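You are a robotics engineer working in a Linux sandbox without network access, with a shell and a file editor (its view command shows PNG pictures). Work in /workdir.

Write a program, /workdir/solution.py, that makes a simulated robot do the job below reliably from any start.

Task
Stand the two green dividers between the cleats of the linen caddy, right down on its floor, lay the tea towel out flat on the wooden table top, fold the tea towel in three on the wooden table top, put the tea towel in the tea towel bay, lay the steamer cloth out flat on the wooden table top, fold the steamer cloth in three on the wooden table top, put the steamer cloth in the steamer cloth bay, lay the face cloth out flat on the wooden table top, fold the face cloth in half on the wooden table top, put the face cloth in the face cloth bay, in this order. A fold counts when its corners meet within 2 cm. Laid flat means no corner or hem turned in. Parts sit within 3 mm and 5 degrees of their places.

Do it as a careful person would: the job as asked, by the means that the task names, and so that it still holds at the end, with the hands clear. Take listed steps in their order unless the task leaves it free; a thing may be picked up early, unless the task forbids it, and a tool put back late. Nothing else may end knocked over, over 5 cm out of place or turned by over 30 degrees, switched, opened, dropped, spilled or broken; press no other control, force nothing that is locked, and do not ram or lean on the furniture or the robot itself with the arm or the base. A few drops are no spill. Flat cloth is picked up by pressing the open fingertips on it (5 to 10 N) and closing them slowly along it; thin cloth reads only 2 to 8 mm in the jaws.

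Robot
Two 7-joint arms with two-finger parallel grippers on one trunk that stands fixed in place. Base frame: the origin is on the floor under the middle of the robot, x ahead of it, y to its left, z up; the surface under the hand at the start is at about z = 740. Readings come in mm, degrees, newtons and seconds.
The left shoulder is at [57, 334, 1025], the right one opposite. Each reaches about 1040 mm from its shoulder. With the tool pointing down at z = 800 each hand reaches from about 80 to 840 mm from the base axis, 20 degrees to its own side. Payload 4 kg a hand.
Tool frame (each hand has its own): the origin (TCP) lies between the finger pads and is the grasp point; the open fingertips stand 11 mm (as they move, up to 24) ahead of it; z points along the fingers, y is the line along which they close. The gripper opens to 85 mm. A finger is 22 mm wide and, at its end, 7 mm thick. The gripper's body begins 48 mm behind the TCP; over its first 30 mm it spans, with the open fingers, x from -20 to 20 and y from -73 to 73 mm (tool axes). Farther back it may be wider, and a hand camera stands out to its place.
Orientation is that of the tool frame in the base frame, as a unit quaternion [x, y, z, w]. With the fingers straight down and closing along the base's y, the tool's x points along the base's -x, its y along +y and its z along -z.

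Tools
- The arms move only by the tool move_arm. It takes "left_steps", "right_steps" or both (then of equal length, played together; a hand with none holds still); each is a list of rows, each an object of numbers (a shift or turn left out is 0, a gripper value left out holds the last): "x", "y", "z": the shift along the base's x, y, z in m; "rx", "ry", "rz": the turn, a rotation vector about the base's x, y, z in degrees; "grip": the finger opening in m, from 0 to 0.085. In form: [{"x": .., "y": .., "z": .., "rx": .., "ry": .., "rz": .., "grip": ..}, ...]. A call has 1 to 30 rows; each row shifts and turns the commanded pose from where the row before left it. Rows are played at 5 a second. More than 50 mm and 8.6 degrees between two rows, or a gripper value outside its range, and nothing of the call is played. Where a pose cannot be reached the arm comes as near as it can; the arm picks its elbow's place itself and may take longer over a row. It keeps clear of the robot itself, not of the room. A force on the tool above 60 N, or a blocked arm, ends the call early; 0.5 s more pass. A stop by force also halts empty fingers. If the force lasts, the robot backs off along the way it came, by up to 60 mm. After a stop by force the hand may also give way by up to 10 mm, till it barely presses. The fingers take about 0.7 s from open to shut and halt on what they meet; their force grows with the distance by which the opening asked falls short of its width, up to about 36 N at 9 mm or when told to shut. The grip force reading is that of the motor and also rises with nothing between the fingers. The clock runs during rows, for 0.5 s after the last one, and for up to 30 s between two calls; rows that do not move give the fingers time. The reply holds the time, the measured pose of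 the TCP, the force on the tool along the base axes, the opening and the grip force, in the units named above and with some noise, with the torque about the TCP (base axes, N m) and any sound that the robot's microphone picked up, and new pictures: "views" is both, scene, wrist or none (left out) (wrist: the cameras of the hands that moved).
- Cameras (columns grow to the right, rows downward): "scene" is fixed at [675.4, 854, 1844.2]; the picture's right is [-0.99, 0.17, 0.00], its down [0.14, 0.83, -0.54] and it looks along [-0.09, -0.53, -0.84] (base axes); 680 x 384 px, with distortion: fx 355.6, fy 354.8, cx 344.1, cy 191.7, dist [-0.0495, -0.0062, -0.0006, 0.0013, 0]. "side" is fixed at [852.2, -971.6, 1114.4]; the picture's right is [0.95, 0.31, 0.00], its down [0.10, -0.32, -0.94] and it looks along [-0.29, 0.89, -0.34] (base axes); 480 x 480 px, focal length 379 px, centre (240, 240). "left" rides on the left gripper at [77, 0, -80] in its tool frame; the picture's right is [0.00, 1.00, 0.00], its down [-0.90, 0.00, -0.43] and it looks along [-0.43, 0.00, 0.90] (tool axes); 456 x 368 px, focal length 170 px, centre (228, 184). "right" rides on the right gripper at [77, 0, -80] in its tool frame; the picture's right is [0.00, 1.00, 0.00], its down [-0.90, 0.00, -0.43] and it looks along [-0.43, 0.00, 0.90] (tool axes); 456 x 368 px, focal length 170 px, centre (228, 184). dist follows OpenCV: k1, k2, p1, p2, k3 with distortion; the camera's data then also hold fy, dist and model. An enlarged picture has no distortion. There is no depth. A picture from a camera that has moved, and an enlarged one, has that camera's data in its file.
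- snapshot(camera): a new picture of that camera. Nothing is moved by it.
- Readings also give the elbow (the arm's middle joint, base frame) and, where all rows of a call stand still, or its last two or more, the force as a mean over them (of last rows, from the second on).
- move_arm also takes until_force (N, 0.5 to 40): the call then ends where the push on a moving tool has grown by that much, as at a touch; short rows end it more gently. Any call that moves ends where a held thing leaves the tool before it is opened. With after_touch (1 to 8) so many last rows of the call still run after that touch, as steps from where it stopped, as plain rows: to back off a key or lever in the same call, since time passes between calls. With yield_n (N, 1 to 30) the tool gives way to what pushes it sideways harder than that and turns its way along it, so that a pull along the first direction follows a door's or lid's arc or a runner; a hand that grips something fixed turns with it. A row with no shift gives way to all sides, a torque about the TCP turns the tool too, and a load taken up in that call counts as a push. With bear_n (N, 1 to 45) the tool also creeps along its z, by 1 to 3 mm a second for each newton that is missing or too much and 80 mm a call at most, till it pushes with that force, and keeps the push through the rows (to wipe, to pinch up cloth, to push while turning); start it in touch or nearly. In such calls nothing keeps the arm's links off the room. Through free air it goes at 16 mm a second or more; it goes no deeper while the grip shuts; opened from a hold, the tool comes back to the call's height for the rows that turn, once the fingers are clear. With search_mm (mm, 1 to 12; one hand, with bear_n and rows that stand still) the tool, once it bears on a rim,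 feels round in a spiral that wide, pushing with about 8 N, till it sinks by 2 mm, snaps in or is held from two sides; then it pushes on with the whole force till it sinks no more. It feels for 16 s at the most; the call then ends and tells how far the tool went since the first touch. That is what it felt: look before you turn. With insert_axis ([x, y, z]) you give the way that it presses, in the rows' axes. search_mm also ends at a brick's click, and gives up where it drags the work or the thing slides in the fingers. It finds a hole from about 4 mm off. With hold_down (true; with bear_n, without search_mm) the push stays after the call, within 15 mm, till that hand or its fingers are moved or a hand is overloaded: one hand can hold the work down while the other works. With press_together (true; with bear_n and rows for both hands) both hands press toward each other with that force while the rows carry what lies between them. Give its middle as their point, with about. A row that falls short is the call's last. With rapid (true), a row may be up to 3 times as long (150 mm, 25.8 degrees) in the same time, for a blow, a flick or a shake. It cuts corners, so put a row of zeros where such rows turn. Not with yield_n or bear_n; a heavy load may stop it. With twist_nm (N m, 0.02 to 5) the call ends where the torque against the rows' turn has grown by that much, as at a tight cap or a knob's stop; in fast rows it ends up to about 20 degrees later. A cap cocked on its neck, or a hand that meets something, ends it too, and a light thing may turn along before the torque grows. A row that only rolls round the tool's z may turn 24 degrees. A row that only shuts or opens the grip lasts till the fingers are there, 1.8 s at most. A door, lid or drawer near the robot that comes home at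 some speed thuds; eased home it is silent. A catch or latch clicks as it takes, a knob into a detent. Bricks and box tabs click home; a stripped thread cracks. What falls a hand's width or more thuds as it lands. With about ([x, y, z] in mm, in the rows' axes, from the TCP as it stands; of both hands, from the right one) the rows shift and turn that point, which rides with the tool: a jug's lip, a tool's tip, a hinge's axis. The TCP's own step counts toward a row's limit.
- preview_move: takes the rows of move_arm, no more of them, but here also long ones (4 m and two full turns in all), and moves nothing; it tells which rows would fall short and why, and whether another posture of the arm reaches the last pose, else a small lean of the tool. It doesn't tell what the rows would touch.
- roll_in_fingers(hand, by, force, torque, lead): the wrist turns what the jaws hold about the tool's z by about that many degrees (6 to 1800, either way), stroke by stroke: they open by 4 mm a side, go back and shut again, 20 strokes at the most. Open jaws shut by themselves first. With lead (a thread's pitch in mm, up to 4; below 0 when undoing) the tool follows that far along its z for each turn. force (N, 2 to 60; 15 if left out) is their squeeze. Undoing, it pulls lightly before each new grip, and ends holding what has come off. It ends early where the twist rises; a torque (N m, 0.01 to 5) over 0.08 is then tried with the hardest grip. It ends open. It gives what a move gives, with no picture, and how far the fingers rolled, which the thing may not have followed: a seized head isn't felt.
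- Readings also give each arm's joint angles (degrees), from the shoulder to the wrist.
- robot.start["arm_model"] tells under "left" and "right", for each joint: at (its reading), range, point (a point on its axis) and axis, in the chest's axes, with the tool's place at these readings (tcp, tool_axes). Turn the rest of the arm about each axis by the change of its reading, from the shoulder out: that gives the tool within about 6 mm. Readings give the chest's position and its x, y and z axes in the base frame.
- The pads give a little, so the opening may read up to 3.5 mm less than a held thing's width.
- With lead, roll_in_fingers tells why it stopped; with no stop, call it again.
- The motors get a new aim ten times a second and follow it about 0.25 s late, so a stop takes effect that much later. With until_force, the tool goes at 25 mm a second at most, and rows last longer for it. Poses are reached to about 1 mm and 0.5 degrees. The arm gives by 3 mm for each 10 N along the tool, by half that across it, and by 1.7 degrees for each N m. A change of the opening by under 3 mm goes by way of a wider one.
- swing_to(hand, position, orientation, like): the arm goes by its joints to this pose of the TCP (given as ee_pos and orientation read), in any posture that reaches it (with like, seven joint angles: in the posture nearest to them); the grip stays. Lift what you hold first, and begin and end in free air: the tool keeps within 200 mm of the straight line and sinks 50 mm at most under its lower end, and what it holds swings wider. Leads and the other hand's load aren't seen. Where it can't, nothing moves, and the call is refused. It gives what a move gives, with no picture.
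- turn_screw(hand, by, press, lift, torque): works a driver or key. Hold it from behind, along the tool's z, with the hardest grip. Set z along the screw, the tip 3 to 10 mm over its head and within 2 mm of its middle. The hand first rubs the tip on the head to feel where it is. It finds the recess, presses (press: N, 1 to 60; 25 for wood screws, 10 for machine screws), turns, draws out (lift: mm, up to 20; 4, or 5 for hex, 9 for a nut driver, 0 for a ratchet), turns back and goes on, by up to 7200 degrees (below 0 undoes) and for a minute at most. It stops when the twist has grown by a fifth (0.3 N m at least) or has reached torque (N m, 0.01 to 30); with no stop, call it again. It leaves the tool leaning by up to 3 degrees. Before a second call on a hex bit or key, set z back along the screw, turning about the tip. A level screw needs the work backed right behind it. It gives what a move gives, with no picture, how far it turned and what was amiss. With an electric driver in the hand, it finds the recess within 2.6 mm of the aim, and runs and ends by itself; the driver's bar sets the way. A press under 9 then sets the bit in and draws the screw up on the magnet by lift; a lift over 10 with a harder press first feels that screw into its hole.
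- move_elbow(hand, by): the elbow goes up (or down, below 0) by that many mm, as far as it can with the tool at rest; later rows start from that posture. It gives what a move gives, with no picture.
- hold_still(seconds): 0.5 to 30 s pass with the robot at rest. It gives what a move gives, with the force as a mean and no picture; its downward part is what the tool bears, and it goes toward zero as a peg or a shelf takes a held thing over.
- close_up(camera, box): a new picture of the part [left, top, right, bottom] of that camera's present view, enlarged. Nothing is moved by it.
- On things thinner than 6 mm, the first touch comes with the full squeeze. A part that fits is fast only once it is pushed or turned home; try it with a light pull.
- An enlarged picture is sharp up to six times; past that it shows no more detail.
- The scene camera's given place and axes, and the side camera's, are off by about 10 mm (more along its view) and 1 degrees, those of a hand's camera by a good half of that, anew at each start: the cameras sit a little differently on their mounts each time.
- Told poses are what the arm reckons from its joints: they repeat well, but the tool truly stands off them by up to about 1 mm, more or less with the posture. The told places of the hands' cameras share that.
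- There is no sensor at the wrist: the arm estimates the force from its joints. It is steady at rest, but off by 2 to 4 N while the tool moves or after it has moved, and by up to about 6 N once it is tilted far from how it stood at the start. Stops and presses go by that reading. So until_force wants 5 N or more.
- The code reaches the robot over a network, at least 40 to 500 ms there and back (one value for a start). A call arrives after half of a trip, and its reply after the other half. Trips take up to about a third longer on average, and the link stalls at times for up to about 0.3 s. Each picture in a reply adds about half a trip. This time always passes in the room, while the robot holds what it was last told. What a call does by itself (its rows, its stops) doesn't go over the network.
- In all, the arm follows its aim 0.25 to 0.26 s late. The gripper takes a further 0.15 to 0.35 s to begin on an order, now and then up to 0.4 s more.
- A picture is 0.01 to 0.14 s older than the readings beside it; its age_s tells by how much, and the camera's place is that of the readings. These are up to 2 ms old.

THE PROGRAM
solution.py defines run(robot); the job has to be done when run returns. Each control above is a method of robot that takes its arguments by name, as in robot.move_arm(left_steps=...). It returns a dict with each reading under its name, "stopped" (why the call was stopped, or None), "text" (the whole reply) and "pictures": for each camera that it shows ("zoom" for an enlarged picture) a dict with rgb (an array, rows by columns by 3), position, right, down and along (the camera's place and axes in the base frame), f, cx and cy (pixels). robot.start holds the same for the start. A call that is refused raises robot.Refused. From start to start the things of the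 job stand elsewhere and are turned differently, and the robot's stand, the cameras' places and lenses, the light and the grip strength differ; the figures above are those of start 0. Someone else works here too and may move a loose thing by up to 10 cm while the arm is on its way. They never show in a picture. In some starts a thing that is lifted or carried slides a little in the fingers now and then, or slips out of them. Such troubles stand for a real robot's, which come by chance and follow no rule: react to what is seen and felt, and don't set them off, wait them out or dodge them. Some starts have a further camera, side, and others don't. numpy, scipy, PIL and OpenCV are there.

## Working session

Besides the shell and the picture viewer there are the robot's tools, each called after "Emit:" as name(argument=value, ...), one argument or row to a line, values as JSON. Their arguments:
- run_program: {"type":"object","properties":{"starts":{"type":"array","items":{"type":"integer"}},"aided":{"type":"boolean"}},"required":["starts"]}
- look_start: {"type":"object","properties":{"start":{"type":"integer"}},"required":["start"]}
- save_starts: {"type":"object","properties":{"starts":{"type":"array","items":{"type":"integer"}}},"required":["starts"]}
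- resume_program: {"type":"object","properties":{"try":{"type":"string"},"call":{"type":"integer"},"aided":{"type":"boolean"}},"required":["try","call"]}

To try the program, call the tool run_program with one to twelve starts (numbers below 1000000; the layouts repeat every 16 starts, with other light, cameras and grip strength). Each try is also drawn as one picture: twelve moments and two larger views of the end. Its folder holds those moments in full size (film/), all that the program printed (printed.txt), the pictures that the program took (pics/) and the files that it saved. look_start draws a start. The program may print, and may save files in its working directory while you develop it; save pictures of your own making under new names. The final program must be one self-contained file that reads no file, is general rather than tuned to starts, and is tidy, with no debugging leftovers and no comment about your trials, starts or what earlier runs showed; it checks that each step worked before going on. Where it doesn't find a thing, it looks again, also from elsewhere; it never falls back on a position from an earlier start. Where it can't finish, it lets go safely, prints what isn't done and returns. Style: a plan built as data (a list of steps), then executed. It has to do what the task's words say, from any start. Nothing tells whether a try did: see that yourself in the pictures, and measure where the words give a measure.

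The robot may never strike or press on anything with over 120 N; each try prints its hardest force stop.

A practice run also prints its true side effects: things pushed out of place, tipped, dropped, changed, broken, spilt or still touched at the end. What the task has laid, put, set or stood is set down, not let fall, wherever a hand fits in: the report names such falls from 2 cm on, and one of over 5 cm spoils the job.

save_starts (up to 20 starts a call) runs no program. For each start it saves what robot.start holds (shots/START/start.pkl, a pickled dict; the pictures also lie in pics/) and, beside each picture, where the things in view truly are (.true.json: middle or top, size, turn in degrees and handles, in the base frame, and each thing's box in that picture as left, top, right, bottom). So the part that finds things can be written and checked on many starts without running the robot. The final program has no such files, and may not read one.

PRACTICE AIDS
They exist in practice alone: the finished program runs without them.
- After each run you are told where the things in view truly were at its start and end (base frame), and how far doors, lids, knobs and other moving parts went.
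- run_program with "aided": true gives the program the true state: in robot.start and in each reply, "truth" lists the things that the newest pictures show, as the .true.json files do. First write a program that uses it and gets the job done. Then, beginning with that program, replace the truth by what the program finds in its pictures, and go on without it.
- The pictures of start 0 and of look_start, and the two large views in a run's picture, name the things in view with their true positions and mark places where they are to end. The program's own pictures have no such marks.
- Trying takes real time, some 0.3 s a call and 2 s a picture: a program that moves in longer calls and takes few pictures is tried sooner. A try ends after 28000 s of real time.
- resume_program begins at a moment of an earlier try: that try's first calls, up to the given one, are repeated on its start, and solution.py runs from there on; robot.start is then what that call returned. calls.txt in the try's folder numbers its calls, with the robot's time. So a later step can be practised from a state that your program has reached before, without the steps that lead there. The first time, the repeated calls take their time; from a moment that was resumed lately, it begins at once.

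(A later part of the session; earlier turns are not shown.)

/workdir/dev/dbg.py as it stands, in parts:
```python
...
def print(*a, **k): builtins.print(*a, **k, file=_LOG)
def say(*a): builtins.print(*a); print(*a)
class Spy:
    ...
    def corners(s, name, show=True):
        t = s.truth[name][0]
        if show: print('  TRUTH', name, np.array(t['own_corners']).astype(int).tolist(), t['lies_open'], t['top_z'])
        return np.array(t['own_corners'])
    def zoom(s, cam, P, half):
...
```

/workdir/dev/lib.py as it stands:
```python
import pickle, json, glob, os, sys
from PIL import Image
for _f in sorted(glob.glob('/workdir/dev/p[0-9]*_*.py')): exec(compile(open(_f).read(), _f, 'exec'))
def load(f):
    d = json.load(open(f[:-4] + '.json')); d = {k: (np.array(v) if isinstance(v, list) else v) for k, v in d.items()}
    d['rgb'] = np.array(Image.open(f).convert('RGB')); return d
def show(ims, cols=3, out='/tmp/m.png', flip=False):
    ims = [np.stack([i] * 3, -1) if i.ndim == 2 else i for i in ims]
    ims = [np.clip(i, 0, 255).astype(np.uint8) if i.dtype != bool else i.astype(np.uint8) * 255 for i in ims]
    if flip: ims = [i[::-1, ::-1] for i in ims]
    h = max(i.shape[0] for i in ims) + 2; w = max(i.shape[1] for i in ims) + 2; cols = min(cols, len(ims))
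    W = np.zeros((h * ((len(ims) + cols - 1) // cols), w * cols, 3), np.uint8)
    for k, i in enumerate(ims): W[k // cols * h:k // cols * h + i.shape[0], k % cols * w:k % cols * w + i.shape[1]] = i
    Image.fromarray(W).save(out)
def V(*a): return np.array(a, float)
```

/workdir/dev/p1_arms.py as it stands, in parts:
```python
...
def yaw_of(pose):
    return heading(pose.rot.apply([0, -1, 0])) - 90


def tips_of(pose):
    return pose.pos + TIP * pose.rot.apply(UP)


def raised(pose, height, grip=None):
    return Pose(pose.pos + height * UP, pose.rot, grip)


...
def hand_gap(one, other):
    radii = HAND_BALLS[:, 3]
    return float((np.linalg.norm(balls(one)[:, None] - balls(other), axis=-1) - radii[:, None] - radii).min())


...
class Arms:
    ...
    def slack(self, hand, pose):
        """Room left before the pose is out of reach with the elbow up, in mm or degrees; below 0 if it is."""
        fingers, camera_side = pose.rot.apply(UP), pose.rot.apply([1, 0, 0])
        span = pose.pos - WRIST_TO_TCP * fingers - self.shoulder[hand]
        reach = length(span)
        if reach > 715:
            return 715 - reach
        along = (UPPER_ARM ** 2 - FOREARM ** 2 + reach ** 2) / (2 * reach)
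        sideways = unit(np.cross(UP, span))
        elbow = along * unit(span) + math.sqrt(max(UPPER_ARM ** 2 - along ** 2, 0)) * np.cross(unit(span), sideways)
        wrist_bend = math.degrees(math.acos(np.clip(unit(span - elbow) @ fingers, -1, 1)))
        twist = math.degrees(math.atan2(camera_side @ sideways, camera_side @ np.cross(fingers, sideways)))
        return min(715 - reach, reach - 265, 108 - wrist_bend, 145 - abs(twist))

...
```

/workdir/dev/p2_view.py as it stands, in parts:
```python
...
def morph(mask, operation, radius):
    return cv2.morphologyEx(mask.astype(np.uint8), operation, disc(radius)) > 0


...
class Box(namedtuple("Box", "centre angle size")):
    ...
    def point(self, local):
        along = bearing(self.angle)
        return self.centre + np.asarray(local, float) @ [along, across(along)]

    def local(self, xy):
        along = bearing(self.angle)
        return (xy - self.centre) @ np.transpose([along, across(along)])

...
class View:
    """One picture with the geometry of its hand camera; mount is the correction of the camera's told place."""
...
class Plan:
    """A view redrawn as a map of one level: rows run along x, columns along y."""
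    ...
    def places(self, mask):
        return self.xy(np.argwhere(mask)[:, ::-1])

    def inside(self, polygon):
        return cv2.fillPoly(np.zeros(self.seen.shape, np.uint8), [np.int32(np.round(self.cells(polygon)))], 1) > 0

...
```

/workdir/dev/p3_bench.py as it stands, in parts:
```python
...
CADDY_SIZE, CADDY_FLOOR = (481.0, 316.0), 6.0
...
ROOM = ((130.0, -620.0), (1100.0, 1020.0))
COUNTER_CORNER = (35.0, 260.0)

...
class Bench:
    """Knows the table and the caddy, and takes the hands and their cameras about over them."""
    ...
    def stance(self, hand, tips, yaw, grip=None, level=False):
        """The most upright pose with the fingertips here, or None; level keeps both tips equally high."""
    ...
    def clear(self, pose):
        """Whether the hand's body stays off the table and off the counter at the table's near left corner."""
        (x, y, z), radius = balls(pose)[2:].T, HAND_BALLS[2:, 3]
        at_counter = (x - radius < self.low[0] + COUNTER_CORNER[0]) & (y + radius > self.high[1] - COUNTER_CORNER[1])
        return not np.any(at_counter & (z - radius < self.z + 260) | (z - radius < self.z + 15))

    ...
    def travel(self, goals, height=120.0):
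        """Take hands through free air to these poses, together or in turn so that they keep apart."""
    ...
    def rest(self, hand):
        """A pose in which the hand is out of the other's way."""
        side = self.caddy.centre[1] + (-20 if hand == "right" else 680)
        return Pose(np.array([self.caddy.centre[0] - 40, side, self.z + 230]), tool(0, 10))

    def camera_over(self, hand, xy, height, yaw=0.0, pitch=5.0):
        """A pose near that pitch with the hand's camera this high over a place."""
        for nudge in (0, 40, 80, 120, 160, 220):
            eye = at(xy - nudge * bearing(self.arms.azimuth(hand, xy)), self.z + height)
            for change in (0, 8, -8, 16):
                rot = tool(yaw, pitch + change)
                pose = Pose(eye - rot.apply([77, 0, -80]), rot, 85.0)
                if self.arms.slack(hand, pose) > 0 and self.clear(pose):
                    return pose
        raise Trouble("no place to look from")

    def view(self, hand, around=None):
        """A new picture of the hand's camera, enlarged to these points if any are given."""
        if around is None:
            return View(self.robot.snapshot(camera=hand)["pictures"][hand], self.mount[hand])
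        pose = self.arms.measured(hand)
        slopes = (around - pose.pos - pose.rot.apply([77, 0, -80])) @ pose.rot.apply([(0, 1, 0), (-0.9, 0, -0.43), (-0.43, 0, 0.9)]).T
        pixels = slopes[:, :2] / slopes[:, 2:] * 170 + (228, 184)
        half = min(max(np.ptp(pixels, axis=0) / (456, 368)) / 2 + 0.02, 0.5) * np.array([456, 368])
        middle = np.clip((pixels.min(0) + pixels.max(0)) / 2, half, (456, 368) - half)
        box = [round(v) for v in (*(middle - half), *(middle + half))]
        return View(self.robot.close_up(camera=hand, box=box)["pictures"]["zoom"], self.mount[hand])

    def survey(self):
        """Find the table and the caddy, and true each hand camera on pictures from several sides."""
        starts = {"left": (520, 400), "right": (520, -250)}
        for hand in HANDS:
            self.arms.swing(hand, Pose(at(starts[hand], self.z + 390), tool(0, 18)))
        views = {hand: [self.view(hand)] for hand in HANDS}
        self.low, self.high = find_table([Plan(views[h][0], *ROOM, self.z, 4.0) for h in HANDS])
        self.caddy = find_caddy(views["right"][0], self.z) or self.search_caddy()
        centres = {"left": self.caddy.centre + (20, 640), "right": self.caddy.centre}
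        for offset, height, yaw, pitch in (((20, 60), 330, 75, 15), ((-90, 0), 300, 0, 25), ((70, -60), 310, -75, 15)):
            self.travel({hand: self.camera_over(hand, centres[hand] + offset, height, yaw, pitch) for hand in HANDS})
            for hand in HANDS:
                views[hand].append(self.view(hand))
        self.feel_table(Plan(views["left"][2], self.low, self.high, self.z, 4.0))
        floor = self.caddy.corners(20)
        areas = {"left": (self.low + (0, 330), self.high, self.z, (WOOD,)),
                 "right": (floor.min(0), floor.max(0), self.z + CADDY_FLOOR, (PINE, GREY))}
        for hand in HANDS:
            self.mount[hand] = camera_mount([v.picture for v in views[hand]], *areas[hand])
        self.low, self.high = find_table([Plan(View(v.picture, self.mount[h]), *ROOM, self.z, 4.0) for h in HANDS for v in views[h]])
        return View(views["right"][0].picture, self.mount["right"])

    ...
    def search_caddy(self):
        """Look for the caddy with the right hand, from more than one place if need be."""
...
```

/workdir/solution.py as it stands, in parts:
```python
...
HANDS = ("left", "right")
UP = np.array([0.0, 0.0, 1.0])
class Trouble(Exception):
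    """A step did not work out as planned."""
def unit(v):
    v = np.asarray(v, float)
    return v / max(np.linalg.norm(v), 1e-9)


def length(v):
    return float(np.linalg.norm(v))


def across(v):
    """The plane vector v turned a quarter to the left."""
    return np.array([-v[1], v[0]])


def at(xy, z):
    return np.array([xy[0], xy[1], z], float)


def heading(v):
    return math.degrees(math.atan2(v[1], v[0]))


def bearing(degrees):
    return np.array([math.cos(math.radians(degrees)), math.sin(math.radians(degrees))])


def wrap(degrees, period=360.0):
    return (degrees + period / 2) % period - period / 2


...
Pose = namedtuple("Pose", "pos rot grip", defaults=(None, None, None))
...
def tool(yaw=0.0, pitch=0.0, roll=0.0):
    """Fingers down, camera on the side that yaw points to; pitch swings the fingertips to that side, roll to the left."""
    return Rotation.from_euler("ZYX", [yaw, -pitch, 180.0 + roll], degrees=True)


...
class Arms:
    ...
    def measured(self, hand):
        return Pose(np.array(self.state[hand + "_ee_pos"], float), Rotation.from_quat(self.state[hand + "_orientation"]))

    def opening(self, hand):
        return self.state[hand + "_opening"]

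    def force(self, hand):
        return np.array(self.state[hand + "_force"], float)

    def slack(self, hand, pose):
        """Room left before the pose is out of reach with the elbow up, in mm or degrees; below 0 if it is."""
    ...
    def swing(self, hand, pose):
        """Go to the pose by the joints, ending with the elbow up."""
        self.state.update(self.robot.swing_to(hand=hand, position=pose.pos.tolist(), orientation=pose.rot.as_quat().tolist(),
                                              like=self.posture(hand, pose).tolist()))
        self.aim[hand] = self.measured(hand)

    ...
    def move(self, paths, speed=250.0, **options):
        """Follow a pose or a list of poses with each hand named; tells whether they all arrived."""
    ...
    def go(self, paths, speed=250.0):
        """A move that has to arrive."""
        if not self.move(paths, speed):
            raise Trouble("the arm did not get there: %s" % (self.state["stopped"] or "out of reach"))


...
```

```bash
cd /workdir; python3 - <<'EOF'
s=open('dev/p3_bench.py').read()
old=s[s.index("    def camera_over"):s.index("    def view(self")]
new='''    def camera_over(self, hand, xy, height, yaw=0.0, pitch=5.0):
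        """A pose with the hand's camera this high over a place, or as near to it as the arm reaches."""
        outward = bearing(self.arms.azimuth(hand, xy))
        for nudge, lean in itertools.product((0, -40, 40, -80, 80, -140, 140, -220), (0, 7, -7, 14, 21, 28)):
            rot = Rotation.from_rotvec(-lean * at(across(outward), 0), degrees=True) * tool(yaw, pitch)
            pose = Pose(at(xy + nudge * outward, self.z + height) - rot.apply(CAMERA), rot, 85.0)
            if self.arms.slack(hand, pose) > 0 and self.clear(pose):
                return pose
        raise Trouble("no place to look from")

'''
s=s.replace(old,new).replace("pose.rot.apply([77, 0, -80])","pose.rot.apply(CAMERA)").replace("COUNTER_CORNER = (35.0, 260.0)","COUNTER_CORNER = (40.0, 265.0)\nCAMERA = (77.0, 0.0, -80.0)")
s=s.replace('''areas = {"left": (self.low + (0, 330), self.high,''','''areas = {"left": ((self.low[0], floor[:, 1].max()), self.high,''')
open('dev/p3_bench.py','w').write(s)
EOF
cat > dev/p4_dividers.py <<'EOF'


# ---------------------------------------------------------------- dividers

DIVIDER_TOP, DIVIDER_HEIGHT = np.array([298.0, 12.0]), 43.0
SLOTS = {"far": 68.5, "near": -61.5}


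def loose_dividers(bench, view):
    """The tops of the green bars that stand outside the caddy."""
    plan = Plan(view, bench.low - 60, bench.high, bench.z + DIVIDER_HEIGHT, 2.0)
    green = morph(plan.classes == GREEN, cv2.MORPH_OPEN, 1)
    glint = morph(green, cv2.MORPH_DILATE, 5) & (plan.classes == GREY)
    points = plan.places((green | glint) & ~plan.inside(bench.caddy.corners(2)))
    tops = []
    while len(points) > 450 and len(tops) < 3:
        lines = []
        for angle in range(180):
            counts = np.convolve(np.histogram(points @ across(bearing(angle)), np.arange(-1501, 1502, 2))[0], [1, 2, 3, 3, 3, 2, 1], "same")
            lines.append((counts.max(), angle, 2 * counts.argmax() - 1500))
        _, angle, offset = max(lines)
        line = Box(offset * across(bearing(angle)), angle, DIVIDER_TOP)
        along, aside = line.local(points).T
        on_line = along[np.abs(aside) < 7]
        on_line = on_line[np.abs(on_line - np.median(on_line)) < 175]
        if len(on_line) > 400:
            tops.append(line._replace(centre=line.point((np.mean(np.percentile(on_line, (1, 99))), 0))))
        points = points[np.abs(aside) > 14]
    return tops


def spot_divider(bench):
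    """Bring the right camera straight over a loose divider and measure its top."""
    arms = bench.arms
    lookouts = [Box(bench.caddy.point(p), 0.0, DIVIDER_TOP) for p in ((0, 300), (-40, 480), (120, 330))]
    tops = loose_dividers(bench, bench.view("right"))
    for _ in range(7):
        if not tops and not lookouts:
            break
        aim = tops[0] if tops else lookouts.pop(0)
        azimuth = arms.azimuth("right", aim.centre)
        aim = aim._replace(angle=azimuth + wrap(aim.angle - azimuth, 180))
        bench.travel({"right": bench.camera_over("right", aim.point((50, 0)), 305 if tops else 420, aim.angle, 12)})
        tops = sorted(loose_dividers(bench, bench.view("right")), key=lambda top: length(top.centre - aim.centre))
        if tops and np.all(np.abs(aim.local(tops[0].centre)) < (30, 8)) and abs(wrap(tops[0].angle - aim.angle, 180)) < 4:
            z, frame = bench.z + DIVIDER_HEIGHT, tops[0].corners(25)
            plan = Plan(bench.view("right", np.insert(frame, 2, z, 1)), frame.min(0), frame.max(0), z, 0.6)
            greenness = np.log((plan.rgb[..., 1] + 4.0) / (plan.rgb[..., 0] + 4.0))
            top, share = plan.fit(greenness, tops[0], [(np.zeros(2), DIVIDER_TOP)], (12, 5, 3))
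            if share > 0.6:
                return top._replace(angle=aim.angle + wrap(top.angle - aim.angle, 180))
    raise Trouble("no loose divider is to be found")


def pick_divider(bench):
    """Grip a loose divider by its middle; gives its top as it stood and the pose of the hand on it."""
    arms = bench.arms
    top = spot_divider(bench)
    grasp = bench.stance("right", at(top.centre, bench.z + 20), top.angle, level=True)
    if grasp is None:
        raise Trouble("the divider is out of reach")
    bench.travel({"right": raised(grasp, 34, 24.0)})
    if arms.move({"right": grasp}, 25, until_force=7):
        arms.move({"right": [Pose(grip=0.0), Pose()]})
    if not 8 < arms.opening("right") < 15:
        arms.go({"right": [Pose(grip=26.0), raised(grasp, 80)]})
        raise Trouble("the fingers missed the divider")
    return top, grasp


def press_home(bench, seat):
    """Lower the held divider into its slot, feeling for the way in where it lands on an edge."""
    arms = bench.arms
    arms.move({"right": raised(seat, -4)}, 25, until_force=8)
    for spiral in (2.5, 3.5, 5):
        print("HOME", np.round(arms.measured("right").pos - seat.pos, 1))
        if arms.measured("right").pos[2] < seat.pos[2] + 2:
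            break
        arms.move({"right": [Pose()] * 2}, bear_n=14, search_mm=spiral)
        print(arms.state["text"][:500])
    return arms.measured("right").pos[2] < seat.pos[2] + 2


def seat_divider(bench, slot):
    """Stand a loose divider between a pair of cleats, down on the caddy's floor."""
    arms = bench.arms
    bench.caddy = bench.search_caddy()
    top, grasp = pick_divider(bench)
    turn = Rotation.from_euler("z", bench.caddy.angle + math.copysign(90, top.angle + 30) - top.angle, degrees=True)
    floor = at(bench.caddy.point((SLOTS[slot], 0)), bench.z + CADDY_FLOOR)
    seat = Pose(floor + turn.apply(grasp.pos - at(top.centre, bench.z)), turn * grasp.rot)
    arms.go({"right": [raised(grasp, 62), raised(seat, 56), raised(seat, 45)]}, 200)
    home = press_home(bench, seat)
    arms.go({"right": [Pose(grip=30.0), raised(arms.aim["right"], 70)]})
    return top, home
EOF
cat > dev/p5_cloth.py <<'EOF'


# ---------------------------------------------------------------- cloth

Cloth = namedtuple("Cloth", "colour width length thickness layers bay")
CLOTHS = {"tea towel": Cloth(BLUE, 240.0, 380.0, 2.0, 3, -150.0),
          "steamer cloth": Cloth(GREY, 250.0, 250.0, 2.0, 3, 3.5),
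          "face cloth": Cloth(PINK, 240.0, 240.0, 6.0, 2, 153.5)}

Pinch = namedtuple("Pinch", "xy yaw inward")


def pinch(bench, pinches, opening=36.0, height=8.0, still=0.0):
    """Press the open fingertips on the cloth and close them slowly; gives the hands that hold some."""
    arms = bench.arms
    poses = {hand: bench.stance(hand, at(p.xy, bench.z), p.yaw, level=True) for hand, p in pinches.items()}
    bench.travel({hand: raised(pose, 65, opening) for hand, pose in poses.items()})
    arms.move({hand: raised(pose, height) for hand, pose in poses.items()}, 150)
    for _ in range(4):
        arms.move({hand: [Pose()] * 3 for hand in poses}, bear_n=7)
        if min(arms.force(hand)[2] for hand in poses) > 4:
            break
    steps = [*np.arange(opening - 6, 2.9, -6), 0.0, 0.0, 0.0]
    paths = {}
    for hand, p in pinches.items():
        closing = across(bearing(p.yaw))
        inner = at(closing * np.sign(closing @ p.inward), 0)
        paths[hand] = [Pose(arms.aim[hand].pos + inner * (still * (opening - grip) / 2 + 0.02 * k), None, float(grip)) for k, grip in enumerate(steps, 1)]
    arms.move(paths, bear_n=7)
    arms.move({hand: raised(arms.aim[hand], 12, 0.0) for hand in poses}, 60)
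    return [hand for hand in poses if arms.opening(hand) > 0.5]
EOF
cat > dev/e5.py <<'EOF'
import traceback
def truth_of(robot, name, tag=''):
    t = robot.truth[name][0]; c = np.array(t['own_corners'])
    print('  TRUTH', tag, name, c.astype(int).tolist(), 'open', t['lies_open'], 'top', t['top_z'], 'sides', [round(length(c[k] - c[k - 1])) for k in range(4)], 'outline', np.array(t['corners']).astype(int)[:, :2].tolist())
    return c
DATA = []
def look(b, name, tag):
    robot = b.robot
    t = robot.truth[name][0]; c = np.array(t['corners'])[:, :2]; m = (c.min(0) + c.max(0)) / 2
    b.travel({'left': b.camera_over('left', m + (45, 0), 470), 'right': b.rest('right')})
    r = max(np.ptp(c, axis=0).max() / 2 + 50, 170)
    v = b.view('left', np.insert(Box(m, 0, (2 * r, 2 * r)).corners(), 2, b.z, 1))
    DATA.append((tag, name, v.picture, b.mount['left'], robot.truth[name][0], b.low, b.high, b.caddy.centre, b.z))
    pickle.dump(DATA, open('looks.pkl', 'wb'))
    return truth_of(robot, name, 'LOOK ' + tag)
def play(b, frames, speed=200, **k):
    """frames: list of {hand: (tips, yaw, grip)}"""
    paths = {h: [b.stance(h, *f[h]) for f in frames] for h in frames[0]}
    if any(p is None for ps in paths.values() for p in ps): raise Trouble('unreachable %s' % [(h, np.round(f[h][0]), round(f[h][1])) for f in frames for h in f if b.stance(h, *f[h]) is None])
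    return b.arms.move(paths, speed, **k)
def options(b, hand, xy, inward, turn=0):
    out = []
    for dev in (0, 20, -20, 45, -45, 70, -70, 90):
        for s in (90, -90):
            yaw = heading(inward) + dev + s
            P = b.stance(hand, at(xy, b.z), yaw, level=True)
            if P is None: continue
            tw = wrap(yaw - b.arms.azimuth(hand, xy))
            lean = math.degrees(math.acos(min(1, -P.rot.apply(UP)[2])))
            out.append((abs(dev) + 0.7 * lean + 0.1 * abs(tw), Pinch(xy, b.arms.azimuth(hand, xy) + tw, inward), P))
    return sorted(out, key=lambda o: o[0])
def one_hand(b, name, k, start, end):
    c = np.array(b.robot.truth[name][0]['own_corners']); m = np.array(b.robot.truth[name][0]['centre'])
    cl = CLOTHS[name]; D = math.hypot(cl.width, cl.length) - 20
    d = unit((m - c[k])[:2])
    opts = options(b, 'left', c[k][:2] + 12 * d, d)
    if not opts: print('no option'); return False
    p = opts[0][1]
    if not pinch(b, {'left': p}, 36, 4 + 3 * cl.thickness): print('EMPTY'); return False
    u = unit(end - start); yaw = wrap(p.yaw + heading(-u) - heading(d))
    if abs(yaw) > 100: yaw = wrap(yaw, 180)
    y0 = yaw_of(b.arms.aim['left'])
    F = lambda xy, z, yaw=yaw, g=None: {'left': (at(xy, b.z + z), yaw, g)}
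    play(b, [F(p.xy, 110, y0), F((p.xy + start) / 2, D * 0.8, (wrap(y0) + yaw) / 2), F(start, D + 15)], 250)
    play(b, [F(start, D + 15)] * 2 + [F(start + (end - start) * s, z) for s, z in ((0.08, D - 10), (0.3, D * 0.7), (0.82, D * 0.15), (0.95, 20), (1, 8))] + [F(end, 8, g=25.), F(end + 25 * u, 12), F(end + 30 * u, 70)], 200)
    return True
def exposure(robot, name):
    t = robot.truth[name][0]; c = np.array(t['own_corners']); m = np.array(t['centre'])
    return np.array([length((q - m)[:2]) - 2 * (q[2] - 741) - 0.3 * max(0, q[0] - 780) for q in c])
def area(b, cl):
    x0 = max(b.low[0] + 35, 325)
    return x0, b.caddy.centre[1] + 158 + 48
def release(b, frame, u, style, z=3):
    """frame: {hand: (xy, yaw)}; u: way the hem points"""
    F = lambda d, h, g=None: {k: (at(xy + d * u, b.z + h), yaw, g) for k, (xy, yaw) in frame.items()}
    if style == 0: play(b, [F(0, z), F(0, z, 36.), F(0, 60)], 100)
    if style == 1: play(b, [F(0, z + 1), F(0, z + 1, 14.), F(35, z + 1), F(40, 60)], 60)
    if style == 2: play(b, [F(0, z + 8), F(0, z + 8, 20.), F(20, z + 10), F(30, 60)], 80)
    if style == 3: play(b, [F(0, z), F(6, z, 12.), F(12, z, 24.), F(18, z, 36.), F(24, z + 3), F(40, z + 6), F(40, 60)], 40)
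def two_hand(b, name, var):
    robot = b.robot; cl = CLOTHS[name]; t = robot.truth[name][0]
    c = np.array(t['own_corners']); m = np.array(t['centre'])[:2]; flat = t['lies_open'] > 0.8
    ex = exposure(robot, name); best = None
    for i in range(4):
        for j in ((i + 1) % 4, (i - 1) % 4):
            short = name != 'tea towel' or j == i ^ 1
            W, L = (cl.width, cl.length) if short else (cl.length, cl.width)
            A, B = c[i][:2], c[j][:2]; d = length(A - B); e = unit(A - B)
            n = across(e) * np.sign(across(e) @ (m - A))
            turn = wrap(90 - heading(e))
            if abs(turn) > 115: continue
            ins = [unit(m - A), unit(m - B)]; xy = [A + 12 * ins[0], B + 12 * ins[1]]
            if d > 0.85 * W:
                ins = [n, n] if var['close'] == 'x' else [unit(n - e), unit(n + e)]
                xy = [A + 12 * n - 13 * e, B + 12 * n + 13 * e]
            for (c1, p1, P1), (c2, p2, P2) in itertools.product(options(b, 'left', xy[0], ins[0])[:6], options(b, 'right', xy[1], ins[1])[:6]):
                cost = c1 + c2 + 0.3 * abs(turn) - ex[i] - ex[j] + (W - d) + (0 if short else 150 if flat else 60) + (100 if {i, j} == var.get('last') else 0)
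                if best and cost > best[0]: continue
                if hand_gap(P1, P2) < 12 or abs(p1.yaw + turn + 15) > 125 or abs(p2.yaw + turn - 35) > 125: continue
                best = (cost, p1, p2, turn, W, L, np.sign(np.cross(at(e, 0), at(n, 0))[2]), {i, j})
    if best is None: return False
    _, p1, p2, turn, W, L, side, var['last'] = best
    print('PAIR', var['last'], np.round(p1.xy), round(p1.yaw), np.round(p2.xy), round(p2.yaw), 'turn', round(turn), W, side)
    held = pinch(b, {'left': p1, 'right': p2}, 36, 4 + (1 if flat else 3) * cl.thickness)
    if len(held) < 2:
        print('EMPTY', held); b.arms.move({h: [Pose(grip=30.), raised(b.arms.aim[h], 60)] for h in HANDS}); return True
    x0, y0 = area(b, cl); yc = y0 + W / 2
    u = V(side, 0)   # side>0: body lies towards -x, so drag away
    end = V(x0 + L - 10, yc) if side > 0 else V(x0 + 10, yc)
    start = end - u * (L + (0 if side > 0 else 25))
    mid, d = (p1.xy + p2.xy) / 2, length(p1.xy - p2.xy)
    def F(xy, z, gap, share=1.0, g=None):
        e = bearing(90 - turn * (1 - share))
        return {h: (at(xy + s * e * gap / 2, b.z + z), p.yaw + share * turn, g) for h, s, p in (('left', 1, p1), ('right', -1, p2))}
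    d -= 4
    H = L + 10
    play(b, [F(mid, 80, d, 0), F(mid + (start - mid) * 0.3, 0.55 * H, d, 0.33), F(mid + (start - mid) * 0.65, 0.85 * H, d, 0.67), F(start, H, d)], 250)
    play(b, [F(start, H, W + 40)], 25, until_force=6)
    gap = length(tips_of(b.arms.measured('left')) - tips_of(b.arms.measured('right')))
    print('GAP', round(d), round(gap), W)
    robot.zoom('scene', at(start, b.z + L / 2), 280); truth_of(robot, name, 'hang')
    gap -= 8
    play(b, [F(start + (end - start) * s, z, gap) for s, z in ((0.0, H), (0.08, L - 25), (0.3, L * 0.68), (0.82, L * 0.15), (0.95, 20), (1, 10))], 200)
    f = F(end, 0, gap)
    release(b, {h: (f[h][0][:2], f[h][1]) for h in f}, u, var['lay'], cl.thickness)
    return True
def is_flat(robot, name):
    t = robot.truth[name][0]; c = np.array(t['own_corners']); cl = CLOTHS[name]
    s = sorted(length(c[k] - c[k - 1]) for k in range(4))
    return t['lies_open'] > 0.93 and s[0] > 0.93 * s[1] and s[2] > 0.95 * s[3] and c[:, 2].max() < 752 and (name != 'tea towel' or abs(c[0][1] - c[1][1]) > 200)
def edge_pinch(b, A, B, n, var, inset=12, side=13, opening=36, layers=1, cl=None):
    if A[1] < B[1]: A, B = B, A
    e = unit(A - B)
    ins = [n, n] if var['close'] == 'x' else [unit(n - e), unit(n + e)] if var['close'] == 'diag' else [-e, e]
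    xy = [A + inset * n - side * e, B + inset * n + side * e]
    best = None
    for (c1, p1, P1), (c2, p2, P2) in itertools.product(options(b, 'left', xy[0], ins[0])[:6], options(b, 'right', xy[1], ins[1])[:6]):
        if hand_gap(P1, P2) > 12 and (best is None or c1 + c2 < best[0]): best = (c1 + c2, p1, p2)
    ps = {'left': best[1], 'right': best[2]}
    held = pinch(b, ps, opening, 4 + layers * cl.thickness, var['still'])
    print('HELD', held, [b.arms.opening(h) for h in HANDS], [round(wrap(p.yaw)) for p in ps.values()])
    return ps
def fold(b, name, A, B, n, travel, var, under):
    robot = b.robot; cl = CLOTHS[name]
    ps = edge_pinch(b, A, B, n, var, cl=cl)
    robot.zoom('scene', at((A + B) / 2, b.z), 170); truth_of(robot, name, 'pinched')
    g = 30.0
    shift = 18 * var['still']
    run_ = travel - 2 * g + (18 - shift) * 0   # from the point where the cloth leaves the fingers
    start = {h: p.xy + shift * n for h, p in ps.items()}
    run_ = travel - 2 * g + 0
    ell = run_ / 2
    F = lambda s, z: {h: (at(start[h] + n * run_ * s, b.z + z), p.yaw, None) for h, p in ps.items()}
    base = under * cl.thickness
    play(b, [F(0.2, 0.45 * ell), F(0.4, 0.8 * ell), F(0.6, 0.8 * ell), F(0.85, 0.4 * ell + base), F(0.97, 14 + base), F(1, 8 + base)], 120)
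    robot.zoom('scene', at((A + B) / 2 + n * travel * 0.7, b.z), 170); truth_of(robot, name, 'landed')
    release(b, {h: (start[h] + n * run_, p.yaw) for h, p in ps.items()}, n, var['fold'], base + cl.thickness + 1)
def outline(robot, name):
    c = np.array(robot.truth[name][0]['corners'])[:, :2]; o = c[np.argsort(c[:, 0])]
    n = unit(o[2:].mean(0) - o[:2].mean(0))
    return o[:2], o[2:], n, length(o[2:].mean(0) - o[:2].mean(0))
def stow(b, name, var):
    robot = b.robot; cl = CLOTHS[name]
    near, far, n, L = outline(robot, name)
    edge, n = (far, -n) if var['edge'] == 'far' else (near, n)
    ps = edge_pinch(b, *edge, n, dict(var, close=var['carry'], still=0), inset=var['inset'], side=var['side'], opening=var['open'], layers=cl.layers, cl=cl)
    robot.zoom('scene', at(edge.mean(0), b.z), 170); truth_of(robot, name, 'pinched')
    mid = (ps['left'].xy + ps['right'].xy) / 2; gap = length(ps['left'].xy - ps['right'].xy) - 2
    u = -V(np.sign(n[0]), 0); turn = wrap(heading(-u) - heading(n))
    end = b.caddy.point((cl.bay, 0)) + u * (L / 2 - 22); start = end - u * (L - 45)
    def F(xy, z, share=1.0):
        e = bearing(90 - turn * (1 - share))
        return {h: (at(xy + s * e * gap / 2, b.z + z), ps[h].yaw + share * turn, None) for h, s in (('left', 1), ('right', -1))}
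    play(b, [F(mid + n * L * 0.3, L * 0.5, 0), F(mid + n * L * 0.6, L + 60, 0.3), F(start, L + 60), F(start, L + 5)], 150)
    robot.zoom('scene', at(start, b.z + 60), 200); truth_of(robot, name, 'carried')
    play(b, [F(start + (end - start) * s, 6 + z) for s, z in ((0.1, L - 30), (0.5, L * 0.55), (0.9, L * 0.2), (1, cl.layers * cl.thickness + 4))], 100)
    f = F(end, 0)
    G = lambda z, g=None: {h: (at(f[h][0][:2], b.z + 6 + z), f[h][1], g) for h in f}
    play(b, [G(cl.layers * cl.thickness + 2), G(cl.layers * cl.thickness + 2, 34.), G(90)], 100)
    b.travel({'left': b.rest('left'), 'right': b.camera_over('right', b.caddy.point((cl.bay, 0)), 300)})
    b.view('right'); truth_of(robot, name, 'stowed')
def main(robot, K):
    b = Bench(robot); b.survey()
    say('z', round(b.z, 1), np.round(b.mount['left'], 1), np.round(b.mount['right'], 1))
    for slot in SLOTS:
        top, home = seat_divider(b, slot)
        say(slot, home, np.round(top.centre, 1), round(top.angle, 1), np.round(b.caddy.centre, 1), round(b.caddy.angle, 2))
    b.travel({'right': b.rest('right')})
    name = list(CLOTHS)[K % 3]; v = K // 3; cl = CLOTHS[name]
    var = [dict(close='x', lay=0, fold=1, still=1, edge='far', carry='x', inset=12, side=25, open=44),
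           dict(close='diag', lay=1, fold=2, still=0, edge='near', carry='x', inset=12, side=25, open=44),
           dict(close='x', lay=3, fold=3, still=0, edge='far', carry='y', inset=16, side=14, open=44),
           dict(close='diag', lay=2, fold=0, still=1, edge='far', carry='diag', inset=14, side=14, open=50)][v]
    say(name, v)
    near, edge = b.low[0], b.caddy.centre[1] + 158
    b.view('left')
    if name != 'face cloth':
        one_hand(b, 'face cloth', int(np.argmax(exposure(robot, 'face cloth'))), V(near + 170, edge + 735), V(near + 400, edge + 735))
    x0, y0 = area(b, cl); D = math.hypot(cl.width, cl.length)
    look(b, name, 'start')
    for n in range(7):
        if n == 0 or not two_hand(b, name, var):
            one_hand(b, name, int(np.argmax(exposure(robot, name))), V(x0, edge + 210), V(x0 + D + 10, edge + 210))
        look(b, name, 'pass%d' % n)
        if is_flat(robot, name): break
    say('passes', n + 1, robot.truth[name][0]['lies_open'], 't', round(robot.clock))
    if not is_flat(robot, name): return
    nr, far, n, L = outline(robot, name)
    if cl.layers == 3:
        fold(b, name, *far, -n, 2 * L / 3, var, 1); look(b, name, 'fold1')
        nr, far, n, L = outline(robot, name)
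    fold(b, name, *nr, n, L, var, cl.layers - 1); look(b, name, 'fold2')
    stow(b, name, var)
    say('done t', round(robot.clock))
def run(robot):
    K = int(os.getcwd().split('start')[-1]) % 12
    try: main(Spy(robot), K)
    except Exception as e:
        print(traceback.format_exc()); say('FAIL', repr(e)[:200])
EOF
cat > mk.sh <<'EOF'
#!/bin/sh
cd /workdir; cat dev/p[0-9]_*.py dev/dbg.py dev/$1.py > solution.py; python3 -m py_compile solution.py && wc -l solution.py
EOF
chmod +x mk.sh; ./mk.sh e5
cat > /tmp/c5.py <<'EOF'
exec(open('/workdir/dev/lib.py').read())
import time
M=pickle.load(open('/tmp/mounts.pkl','rb'))
for s in (0,1,2,3,4,5,6,9,26,27,28,29):
    log,truth=pickle.load(open(f'runs/004_start{s}/cal.pkl','rb'))
    C=np.array(truth['linen caddy'][0]['centre']); T=np.array(truth['wooden table top'][0]['top'])
    class B: low=T[:2]-(337,590); high=T[:2]+(337,590); z=740.; caddy=Box(C[:2],0,CADDY_SIZE)
    t=time.process_time()
    print(s,[(d['centre'][:2],d['yaw']) for d in truth['caddy divider']],[[(np.round(t.centre).tolist(),t.angle) for t in loose_dividers(B,View(log[k][3],M[s,'right']))] for k in (1,5)],round(time.process_time()-t,1))
EOF
python3 /tmp/c5.py
```

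```text
933 solution.py
0 [([584.0, 6.0], 3.0), ([542.0, -59.0], -1.0)] [[([588.0, -5.0], 6), ([568.0, -66.0], 1)], [([611.0, -70.0], 4)]] 0.2
1 [([426.0, 251.0], -7.0), ([562.0, 132.0], 7.0)] [[([421.0, 231.0], 163), ([559.0, 119.0], 3), ([557.0, 99.0], 5)], []] 0.1
2 [([420.0, 173.0], 34.0), ([408.0, 49.0], 4.0)] [[([454.0, 180.0], 41), ([464.0, 162.0], 39), ([484.0, 44.0], 174)], []] 0.1
3 [([476.0, 71.0], 150.0), ([514.0, -41.0], 2.0)] [[([494.0, 45.0], 146), ([550.0, -51.0], 6)], []] 0.1
4 [([580.0, 105.0], 67.0), ([509.0, -76.0], 1.0)] [[([579.0, 97.0], 68), ([544.0, -79.0], 2)], [([623.0, -491.0], 179), ([560.0, -76.0], 2)]] 0.1
5 [([547.0, 46.0], -5.0), ([498.0, -22.0], -3.0)] [[([546.0, 41.0], 175), ([547.0, 20.0], 175), ([544.0, -30.0], 176)], []] 0.1
6 [([638.0, 50.0], 29.0), ([594.0, -53.0], 1.0)] [[([624.0, 31.0], 32), ([616.0, -59.0], 4)], [([628.0, -60.0], 4)]] 0.2
9 [([559.0, 160.0], -16.0), ([578.0, 41.0], 4.0)] [[([560.0, 158.0], 164), ([579.0, 38.0], 4), ([559.0, 134.0], 163)], [([640.0, 35.0], 8)]] 0.2
26 [([467.0, 26.0], 18.0), ([410.0, -64.0], -6.0)] [[([525.0, 31.0], 26), ([500.0, -75.0], 174)], []] 0.1
27 [([557.0, 190.0], 170.0), ([445.0, 60.0], -4.0)] [[([556.0, 183.0], 169), ([556.0, 160.0], 168), ([498.0, 51.0], 175)], []] 0.1
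28 [([500.0, 235.0], -41.0), ([514.0, 47.0], 6.0)] [[([494.0, 216.0], 134), ([537.0, 36.0], 0), ([544.0, 194.0], 135)], []] 0.1
29 [([454.0, 80.0], 8.0), ([485.0, -13.0], -6.0)] [[([501.0, 82.0], 7), ([539.0, -24.0], 174), ([507.0, 60.0], 7)], [([576.0, -440.0], 0), ([550.0, -24.0], 176)]] 0.1
```

```bash
cd /workdir; sed -i 's/plan = Plan(view, bench.low - 60, bench.high, bench.z + DIVIDER_HEIGHT, 2.0)/plan = Plan(view, (bench.low[0] - 60, bench.caddy.centre[1]), bench.high, bench.z + DIVIDER_HEIGHT, 2.0)/' dev/p4_dividers.py; ./mk.sh e5
cat > dev/mock.py <<'EOF'
class Mock:
    Refused = Exception
    def __init__(s, k):
        s.start = pickle.load(open('/workdir/shots/%d/start.pkl' % k, 'rb'))
        s.start['truth'] = json.load(open('/workdir/shots/%d/pics/000_scene.true.json' % k))['things']
        s.st = {k: v for k, v in s.start.items()}; s.st['stopped'] = None; s.st['text'] = ''; s.mingap = 1e9; s.minslack = 1e9; s.arms = None
    def swing_to(s, hand, position, orientation, like):
        s.st[hand + '_ee_pos'] = position; s.st[hand + '_orientation'] = orientation; return dict(s.st)
    def move_arm(s, **kw):
        n = max(len(kw.get(h + '_steps', [])) for h in HANDS); assert 0 < n <= 30
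        for i in range(n):
            P = {}
            for h in HANDS:
                p = np.array(s.st[h + '_ee_pos']); R = Rotation.from_quat(s.st[h + '_orientation'])
                if h + '_steps' in kw:
                    r = kw[h + '_steps'][i]; d = V(r['x'], r['y'], r['z']) * 1000; w = V(r['rx'], r['ry'], r['rz'])
                    assert length(d) <= 50 and length(w) <= 8.6 or kw.get('rapid')
                    p = p + d; R = Rotation.from_rotvec(w, degrees=True) * R
                    if 'grip' in r: s.st[h + '_opening'] = max(2, r['grip'] * 1000)
                    s.st[h + '_force'] = [0, 0, 7]
                s.st[h + '_ee_pos'] = np.round(p, 1).tolist(); s.st[h + '_orientation'] = R.as_quat().tolist(); P[h] = Pose(p, R)
                if s.arms: s.minslack = min(s.minslack, s.arms.slack(h, P[h]))
            s.mingap = min(s.mingap, hand_gap(*P.values()))
        s.st['clock'] += n / 5 + 0.7
        return dict(s.st)
    def snapshot(s, camera): return dict(s.st, pictures={camera: s.start['pictures'][camera]})
    def close_up(s, camera, box): return dict(s.st, pictures={'zoom': s.start['pictures'][camera]})
def mock_bench(k):
    m = Mock(k); robot = Spy(m); b = Bench(robot)
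    T = np.array(robot.truth['wooden table top'][0]['top'])[:2]
    b.low, b.high = T - (345, 595), T + (342, 595); b.caddy = Box(T + (-66.5, -410), 0., CADDY_SIZE)
    for h in HANDS: b.arms.swing(h, b.rest(h))
    m.arms = b.arms
    return m, robot, b
EOF
cat > /tmp/t1.py <<'EOF'
import os; os.makedirs('/tmp/w',exist_ok=True); os.chdir('/tmp/w')
exec(open('/workdir/solution.py').read()); exec(open('/workdir/dev/mock.py').read())
for k in range(12):
    m,robot,b=mock_bench(k)
    name=list(CLOTHS)[k%3]; cl=CLOTHS[name]
    var=[dict(close='x', lay=0, fold=1, still=1, edge='far', carry='x', inset=12, side=25, open=44),
           dict(close='diag', lay=1, fold=2, still=0, edge='near', carry='x', inset=12, side=25, open=44),
           dict(close='x', lay=3, fold=3, still=0, edge='far', carry='y', inset=16, side=14, open=44),
           dict(close='diag', lay=2, fold=0, still=1, edge='far', carry='diag', inset=14, side=14, open=50)][k//3]
    near, edge = b.low[0], b.caddy.centre[1] + 158
    x0,y0=area(b,cl); D=math.hypot(cl.width,cl.length)
    def setc(L):
        c=[[x0,y0,741],[x0,y0+cl.width,741],[x0+L,y0+cl.width,741],[x0+L,y0,741]]
        t=[t for t in m.st['truth'] if t['name']==name][0]; t.update(own_corners=c,corners=c,centre=np.mean(c,0).tolist(),lies_open=1.0)
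    res=[]
    def tr(tag,f):
        m.mingap=m.minslack=1e9; t=time.process_time(); c=m.st['clock']
        try: r=f(); res.append('%s g%d s%d t%d c%.1f'%(tag,m.mingap,m.minslack,m.st['clock']-c,time.process_time()-t)+(' FALSE' if r is False else ''))
        except Exception as e: res.append(tag+' '+repr(e)[:150]); print(traceback.format_exc())
    tr('park',lambda:one_hand(b, 'face cloth', int(np.argmax(exposure(robot, 'face cloth'))), V(near + 170, edge + 735), V(near + 400, edge + 735)))
    tr('look',lambda:look(b,name,'a'))
    tr('one',lambda:one_hand(b, name, int(np.argmax(exposure(robot, name))), V(x0, edge + 210), V(x0 + D + 10, edge + 210)))
    setc(cl.length); tr('look',lambda:look(b,name,'a'))
    tr('two',lambda:two_hand(b,name,var)); look(b,name,'a')
    tr('two',lambda:two_hand(b,name,var)); look(b,name,'a')
    nr,far,n,L=outline(robot,name)
    tr('fold',lambda:fold(b, name, *far, -n, 2 * L / 3, var, 1)); look(b,name,'a')
    tr('fold',lambda:fold(b, name, *nr, n, 2*L/3, var, 1)); setc(cl.length/cl.layers); look(b,name,'a')
    tr('stow',lambda:stow(b,name,var))
    say(k,name,near,edge,' | '.join(res))
EOF
python3 /tmp/t1.py
```

```text
933 solution.py
0 tea towel 306.0 -102.0 park g223 s7 t17 c0.0 | look g559 s5 t3 c0.0 | one g246 s3 t16 c0.0 | look g230 s12 t3 c0.0 | two g23 s0 t20 c0.1 | two g23 s-11 t20 c0.1 | fold g26 s-10 t15 c0.0 | fold g26 s16 t15 c0.0 | stow Trouble("unreachable [('left', array([ 394., -166.,  927.]), 90), ('left', array([ 394., -166.,  872.]), 90)]")
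1 steamer cloth 256.0 48.0 park g222 s-4 t17 c0.0 | look g640 s0 t3 c0.0 | one g210 s6 t16 c0.0 | look g237 s24 t3 c0.0 | two g32 s3 t19 c0.1 | two g32 s24 t18 c0.1 | fold g35 s24 t14 c0.0 | fold g35 s16 t14 c0.0 | stow g12 s17 t21 c0.0
2 face cloth 206.0 -2.0 park g254 s-10 t17 c0.0 | look g334 s1 t3 c0.0 | one g236 s-12 t16 c0.0 | look g229 s24 t3 c0.0 | two g23 s1 t18 c0.1 | two g23 s24 t18 c0.1 | fold g26 s24 t13 c0.0 | fold g26 s23 t13 c0.0 | stow g17 s1 t22 c0.0
3 tea towel 306.0 -102.0 park g268 s-2 t17 c0.0 | look g568 s9 t3 c0.0 | one g247 s4 t16 c0.0 | look g230 s15 t3 c0.0 | two g33 s4 t20 c0.1 | two g72 s1 t20 c0.1 | fold g38 s8 t13 c0.0 | fold g64 s17 t15 c0.0 | stow Trouble("unreachable [('left', array([ 401., -166.,  771.]), 90), ('left', array([ 393., -166.,  756.]), 90)]")
4 steamer cloth 306.0 -102.0 park g309 s0 t17 c0.0 | look g601 s11 t2 c0.0 | one g211 s9 t16 c0.0 | look g240 s15 t3 c0.0 | two g44 s21 t18 c0.1 | two g70 s4 t21 c0.1 | fold g48 s21 t12 c0.0 | fold g73 s21 t14 c0.0 | stow g12 s0 t21 c0.1
5 face cloth 256.0 -52.0 park g319 s-7 t17 c0.0 | look g414 s6 t3 c0.0 | one g241 s-7 t16 c0.1 | look g233 s23 t3 c0.0 | two g34 s23 t18 c0.1 | two g61 s4 t20 c0.1 | fold g37 s23 t12 c0.0 | fold g64 s23 t14 c0.0 | stow g18 s2 t23 c0.0
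6 tea towel 306.0 -102.0 park g320 s6 t19 c0.0 | look g570 s3 t3 c0.0 | one g246 s2 t16 c0.0 | look g229 s11 t3 c0.0 | two g23 s0 t22 c0.1 | two g23 s-9 t22 c0.1 | fold g25 s-9 t16 c0.0 | fold g26 s16 t16 c0.0 | stow g77 s22 t20 c0.0
7 steamer cloth 306.0 -102.0 park g315 s-5 t17 c0.0 | look g657 s5 t2 c0.0 | one g210 s3 t16 c0.0 | look g240 s9 t3 c0.0 | two g32 s6 t21 c0.1 | two g32 s20 t20 c0.1 | fold g35 s20 t15 c0.0 | fold g35 s20 t15 c0.0 | stow g88 s1 t21 c0.0
8 face cloth 306.0 -102.0 park g285 s-5 t17 c0.0 | look g408 s9 t3 c0.0 | one g254 s-5 t16 c0.0 | look g236 s2 t2 c0.0 | two g23 s14 t20 c0.1 | two g23 s20 t20 c0.1 | fold g26 s20 t14 c0.0 | fold g26 s20 t14 c0.0 | stow g78 s4 t21 c0.0
9 tea towel 306.0 -2.0 park g252 s2 t17 c0.0 | look g567 s11 t3 c0.0 | one g247 s4 t16 c0.0 | look g230 s16 t3 c0.0 | two g33 s-11 t20 c0.1 | two g61 s0 t22 c0.1 | fold g26 s-11 t13 c0.0 | fold g41 s21 t15 c0.0 | stow g33 s24 t21 c0.0
10 steamer cloth 206.0 -102.0 park g221 s-8 t17 c0.0 | look g597 s15 t3 c0.0 | one g212 s11 t16 c0.0 | look g234 s6 t3 c0.0 | two g44 s21 t18 c0.1 | two g70 s13 t20 c0.1 | fold g23 s21 t12 c0.0 | fold g50 s21 t14 c0.0 | stow g44 s23 t20 c0.0
11 face cloth 206.0 -2.0 park g345 s-9 t17 c0.0 | look g409 s0 t3 c0.0 | one g243 s-10 t16 c0.0 | look g230 s24 t3 c0.0 | two g34 s24 t17 c0.1 | two g61 s0 t20 c0.1 | fold g12 s24 t12 c0.0 | fold g41 s24 t14 c0.0 | stow g34 s4 t21 c0.0
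```

```bash
cd /workdir; sed -i 's/145 - abs(twist))/155 - abs(twist))/' dev/p1_arms.py; ./mk.sh e5; python3 /tmp/t1.py | grep -c Trouble
```

```text
933 solution.py
0
```

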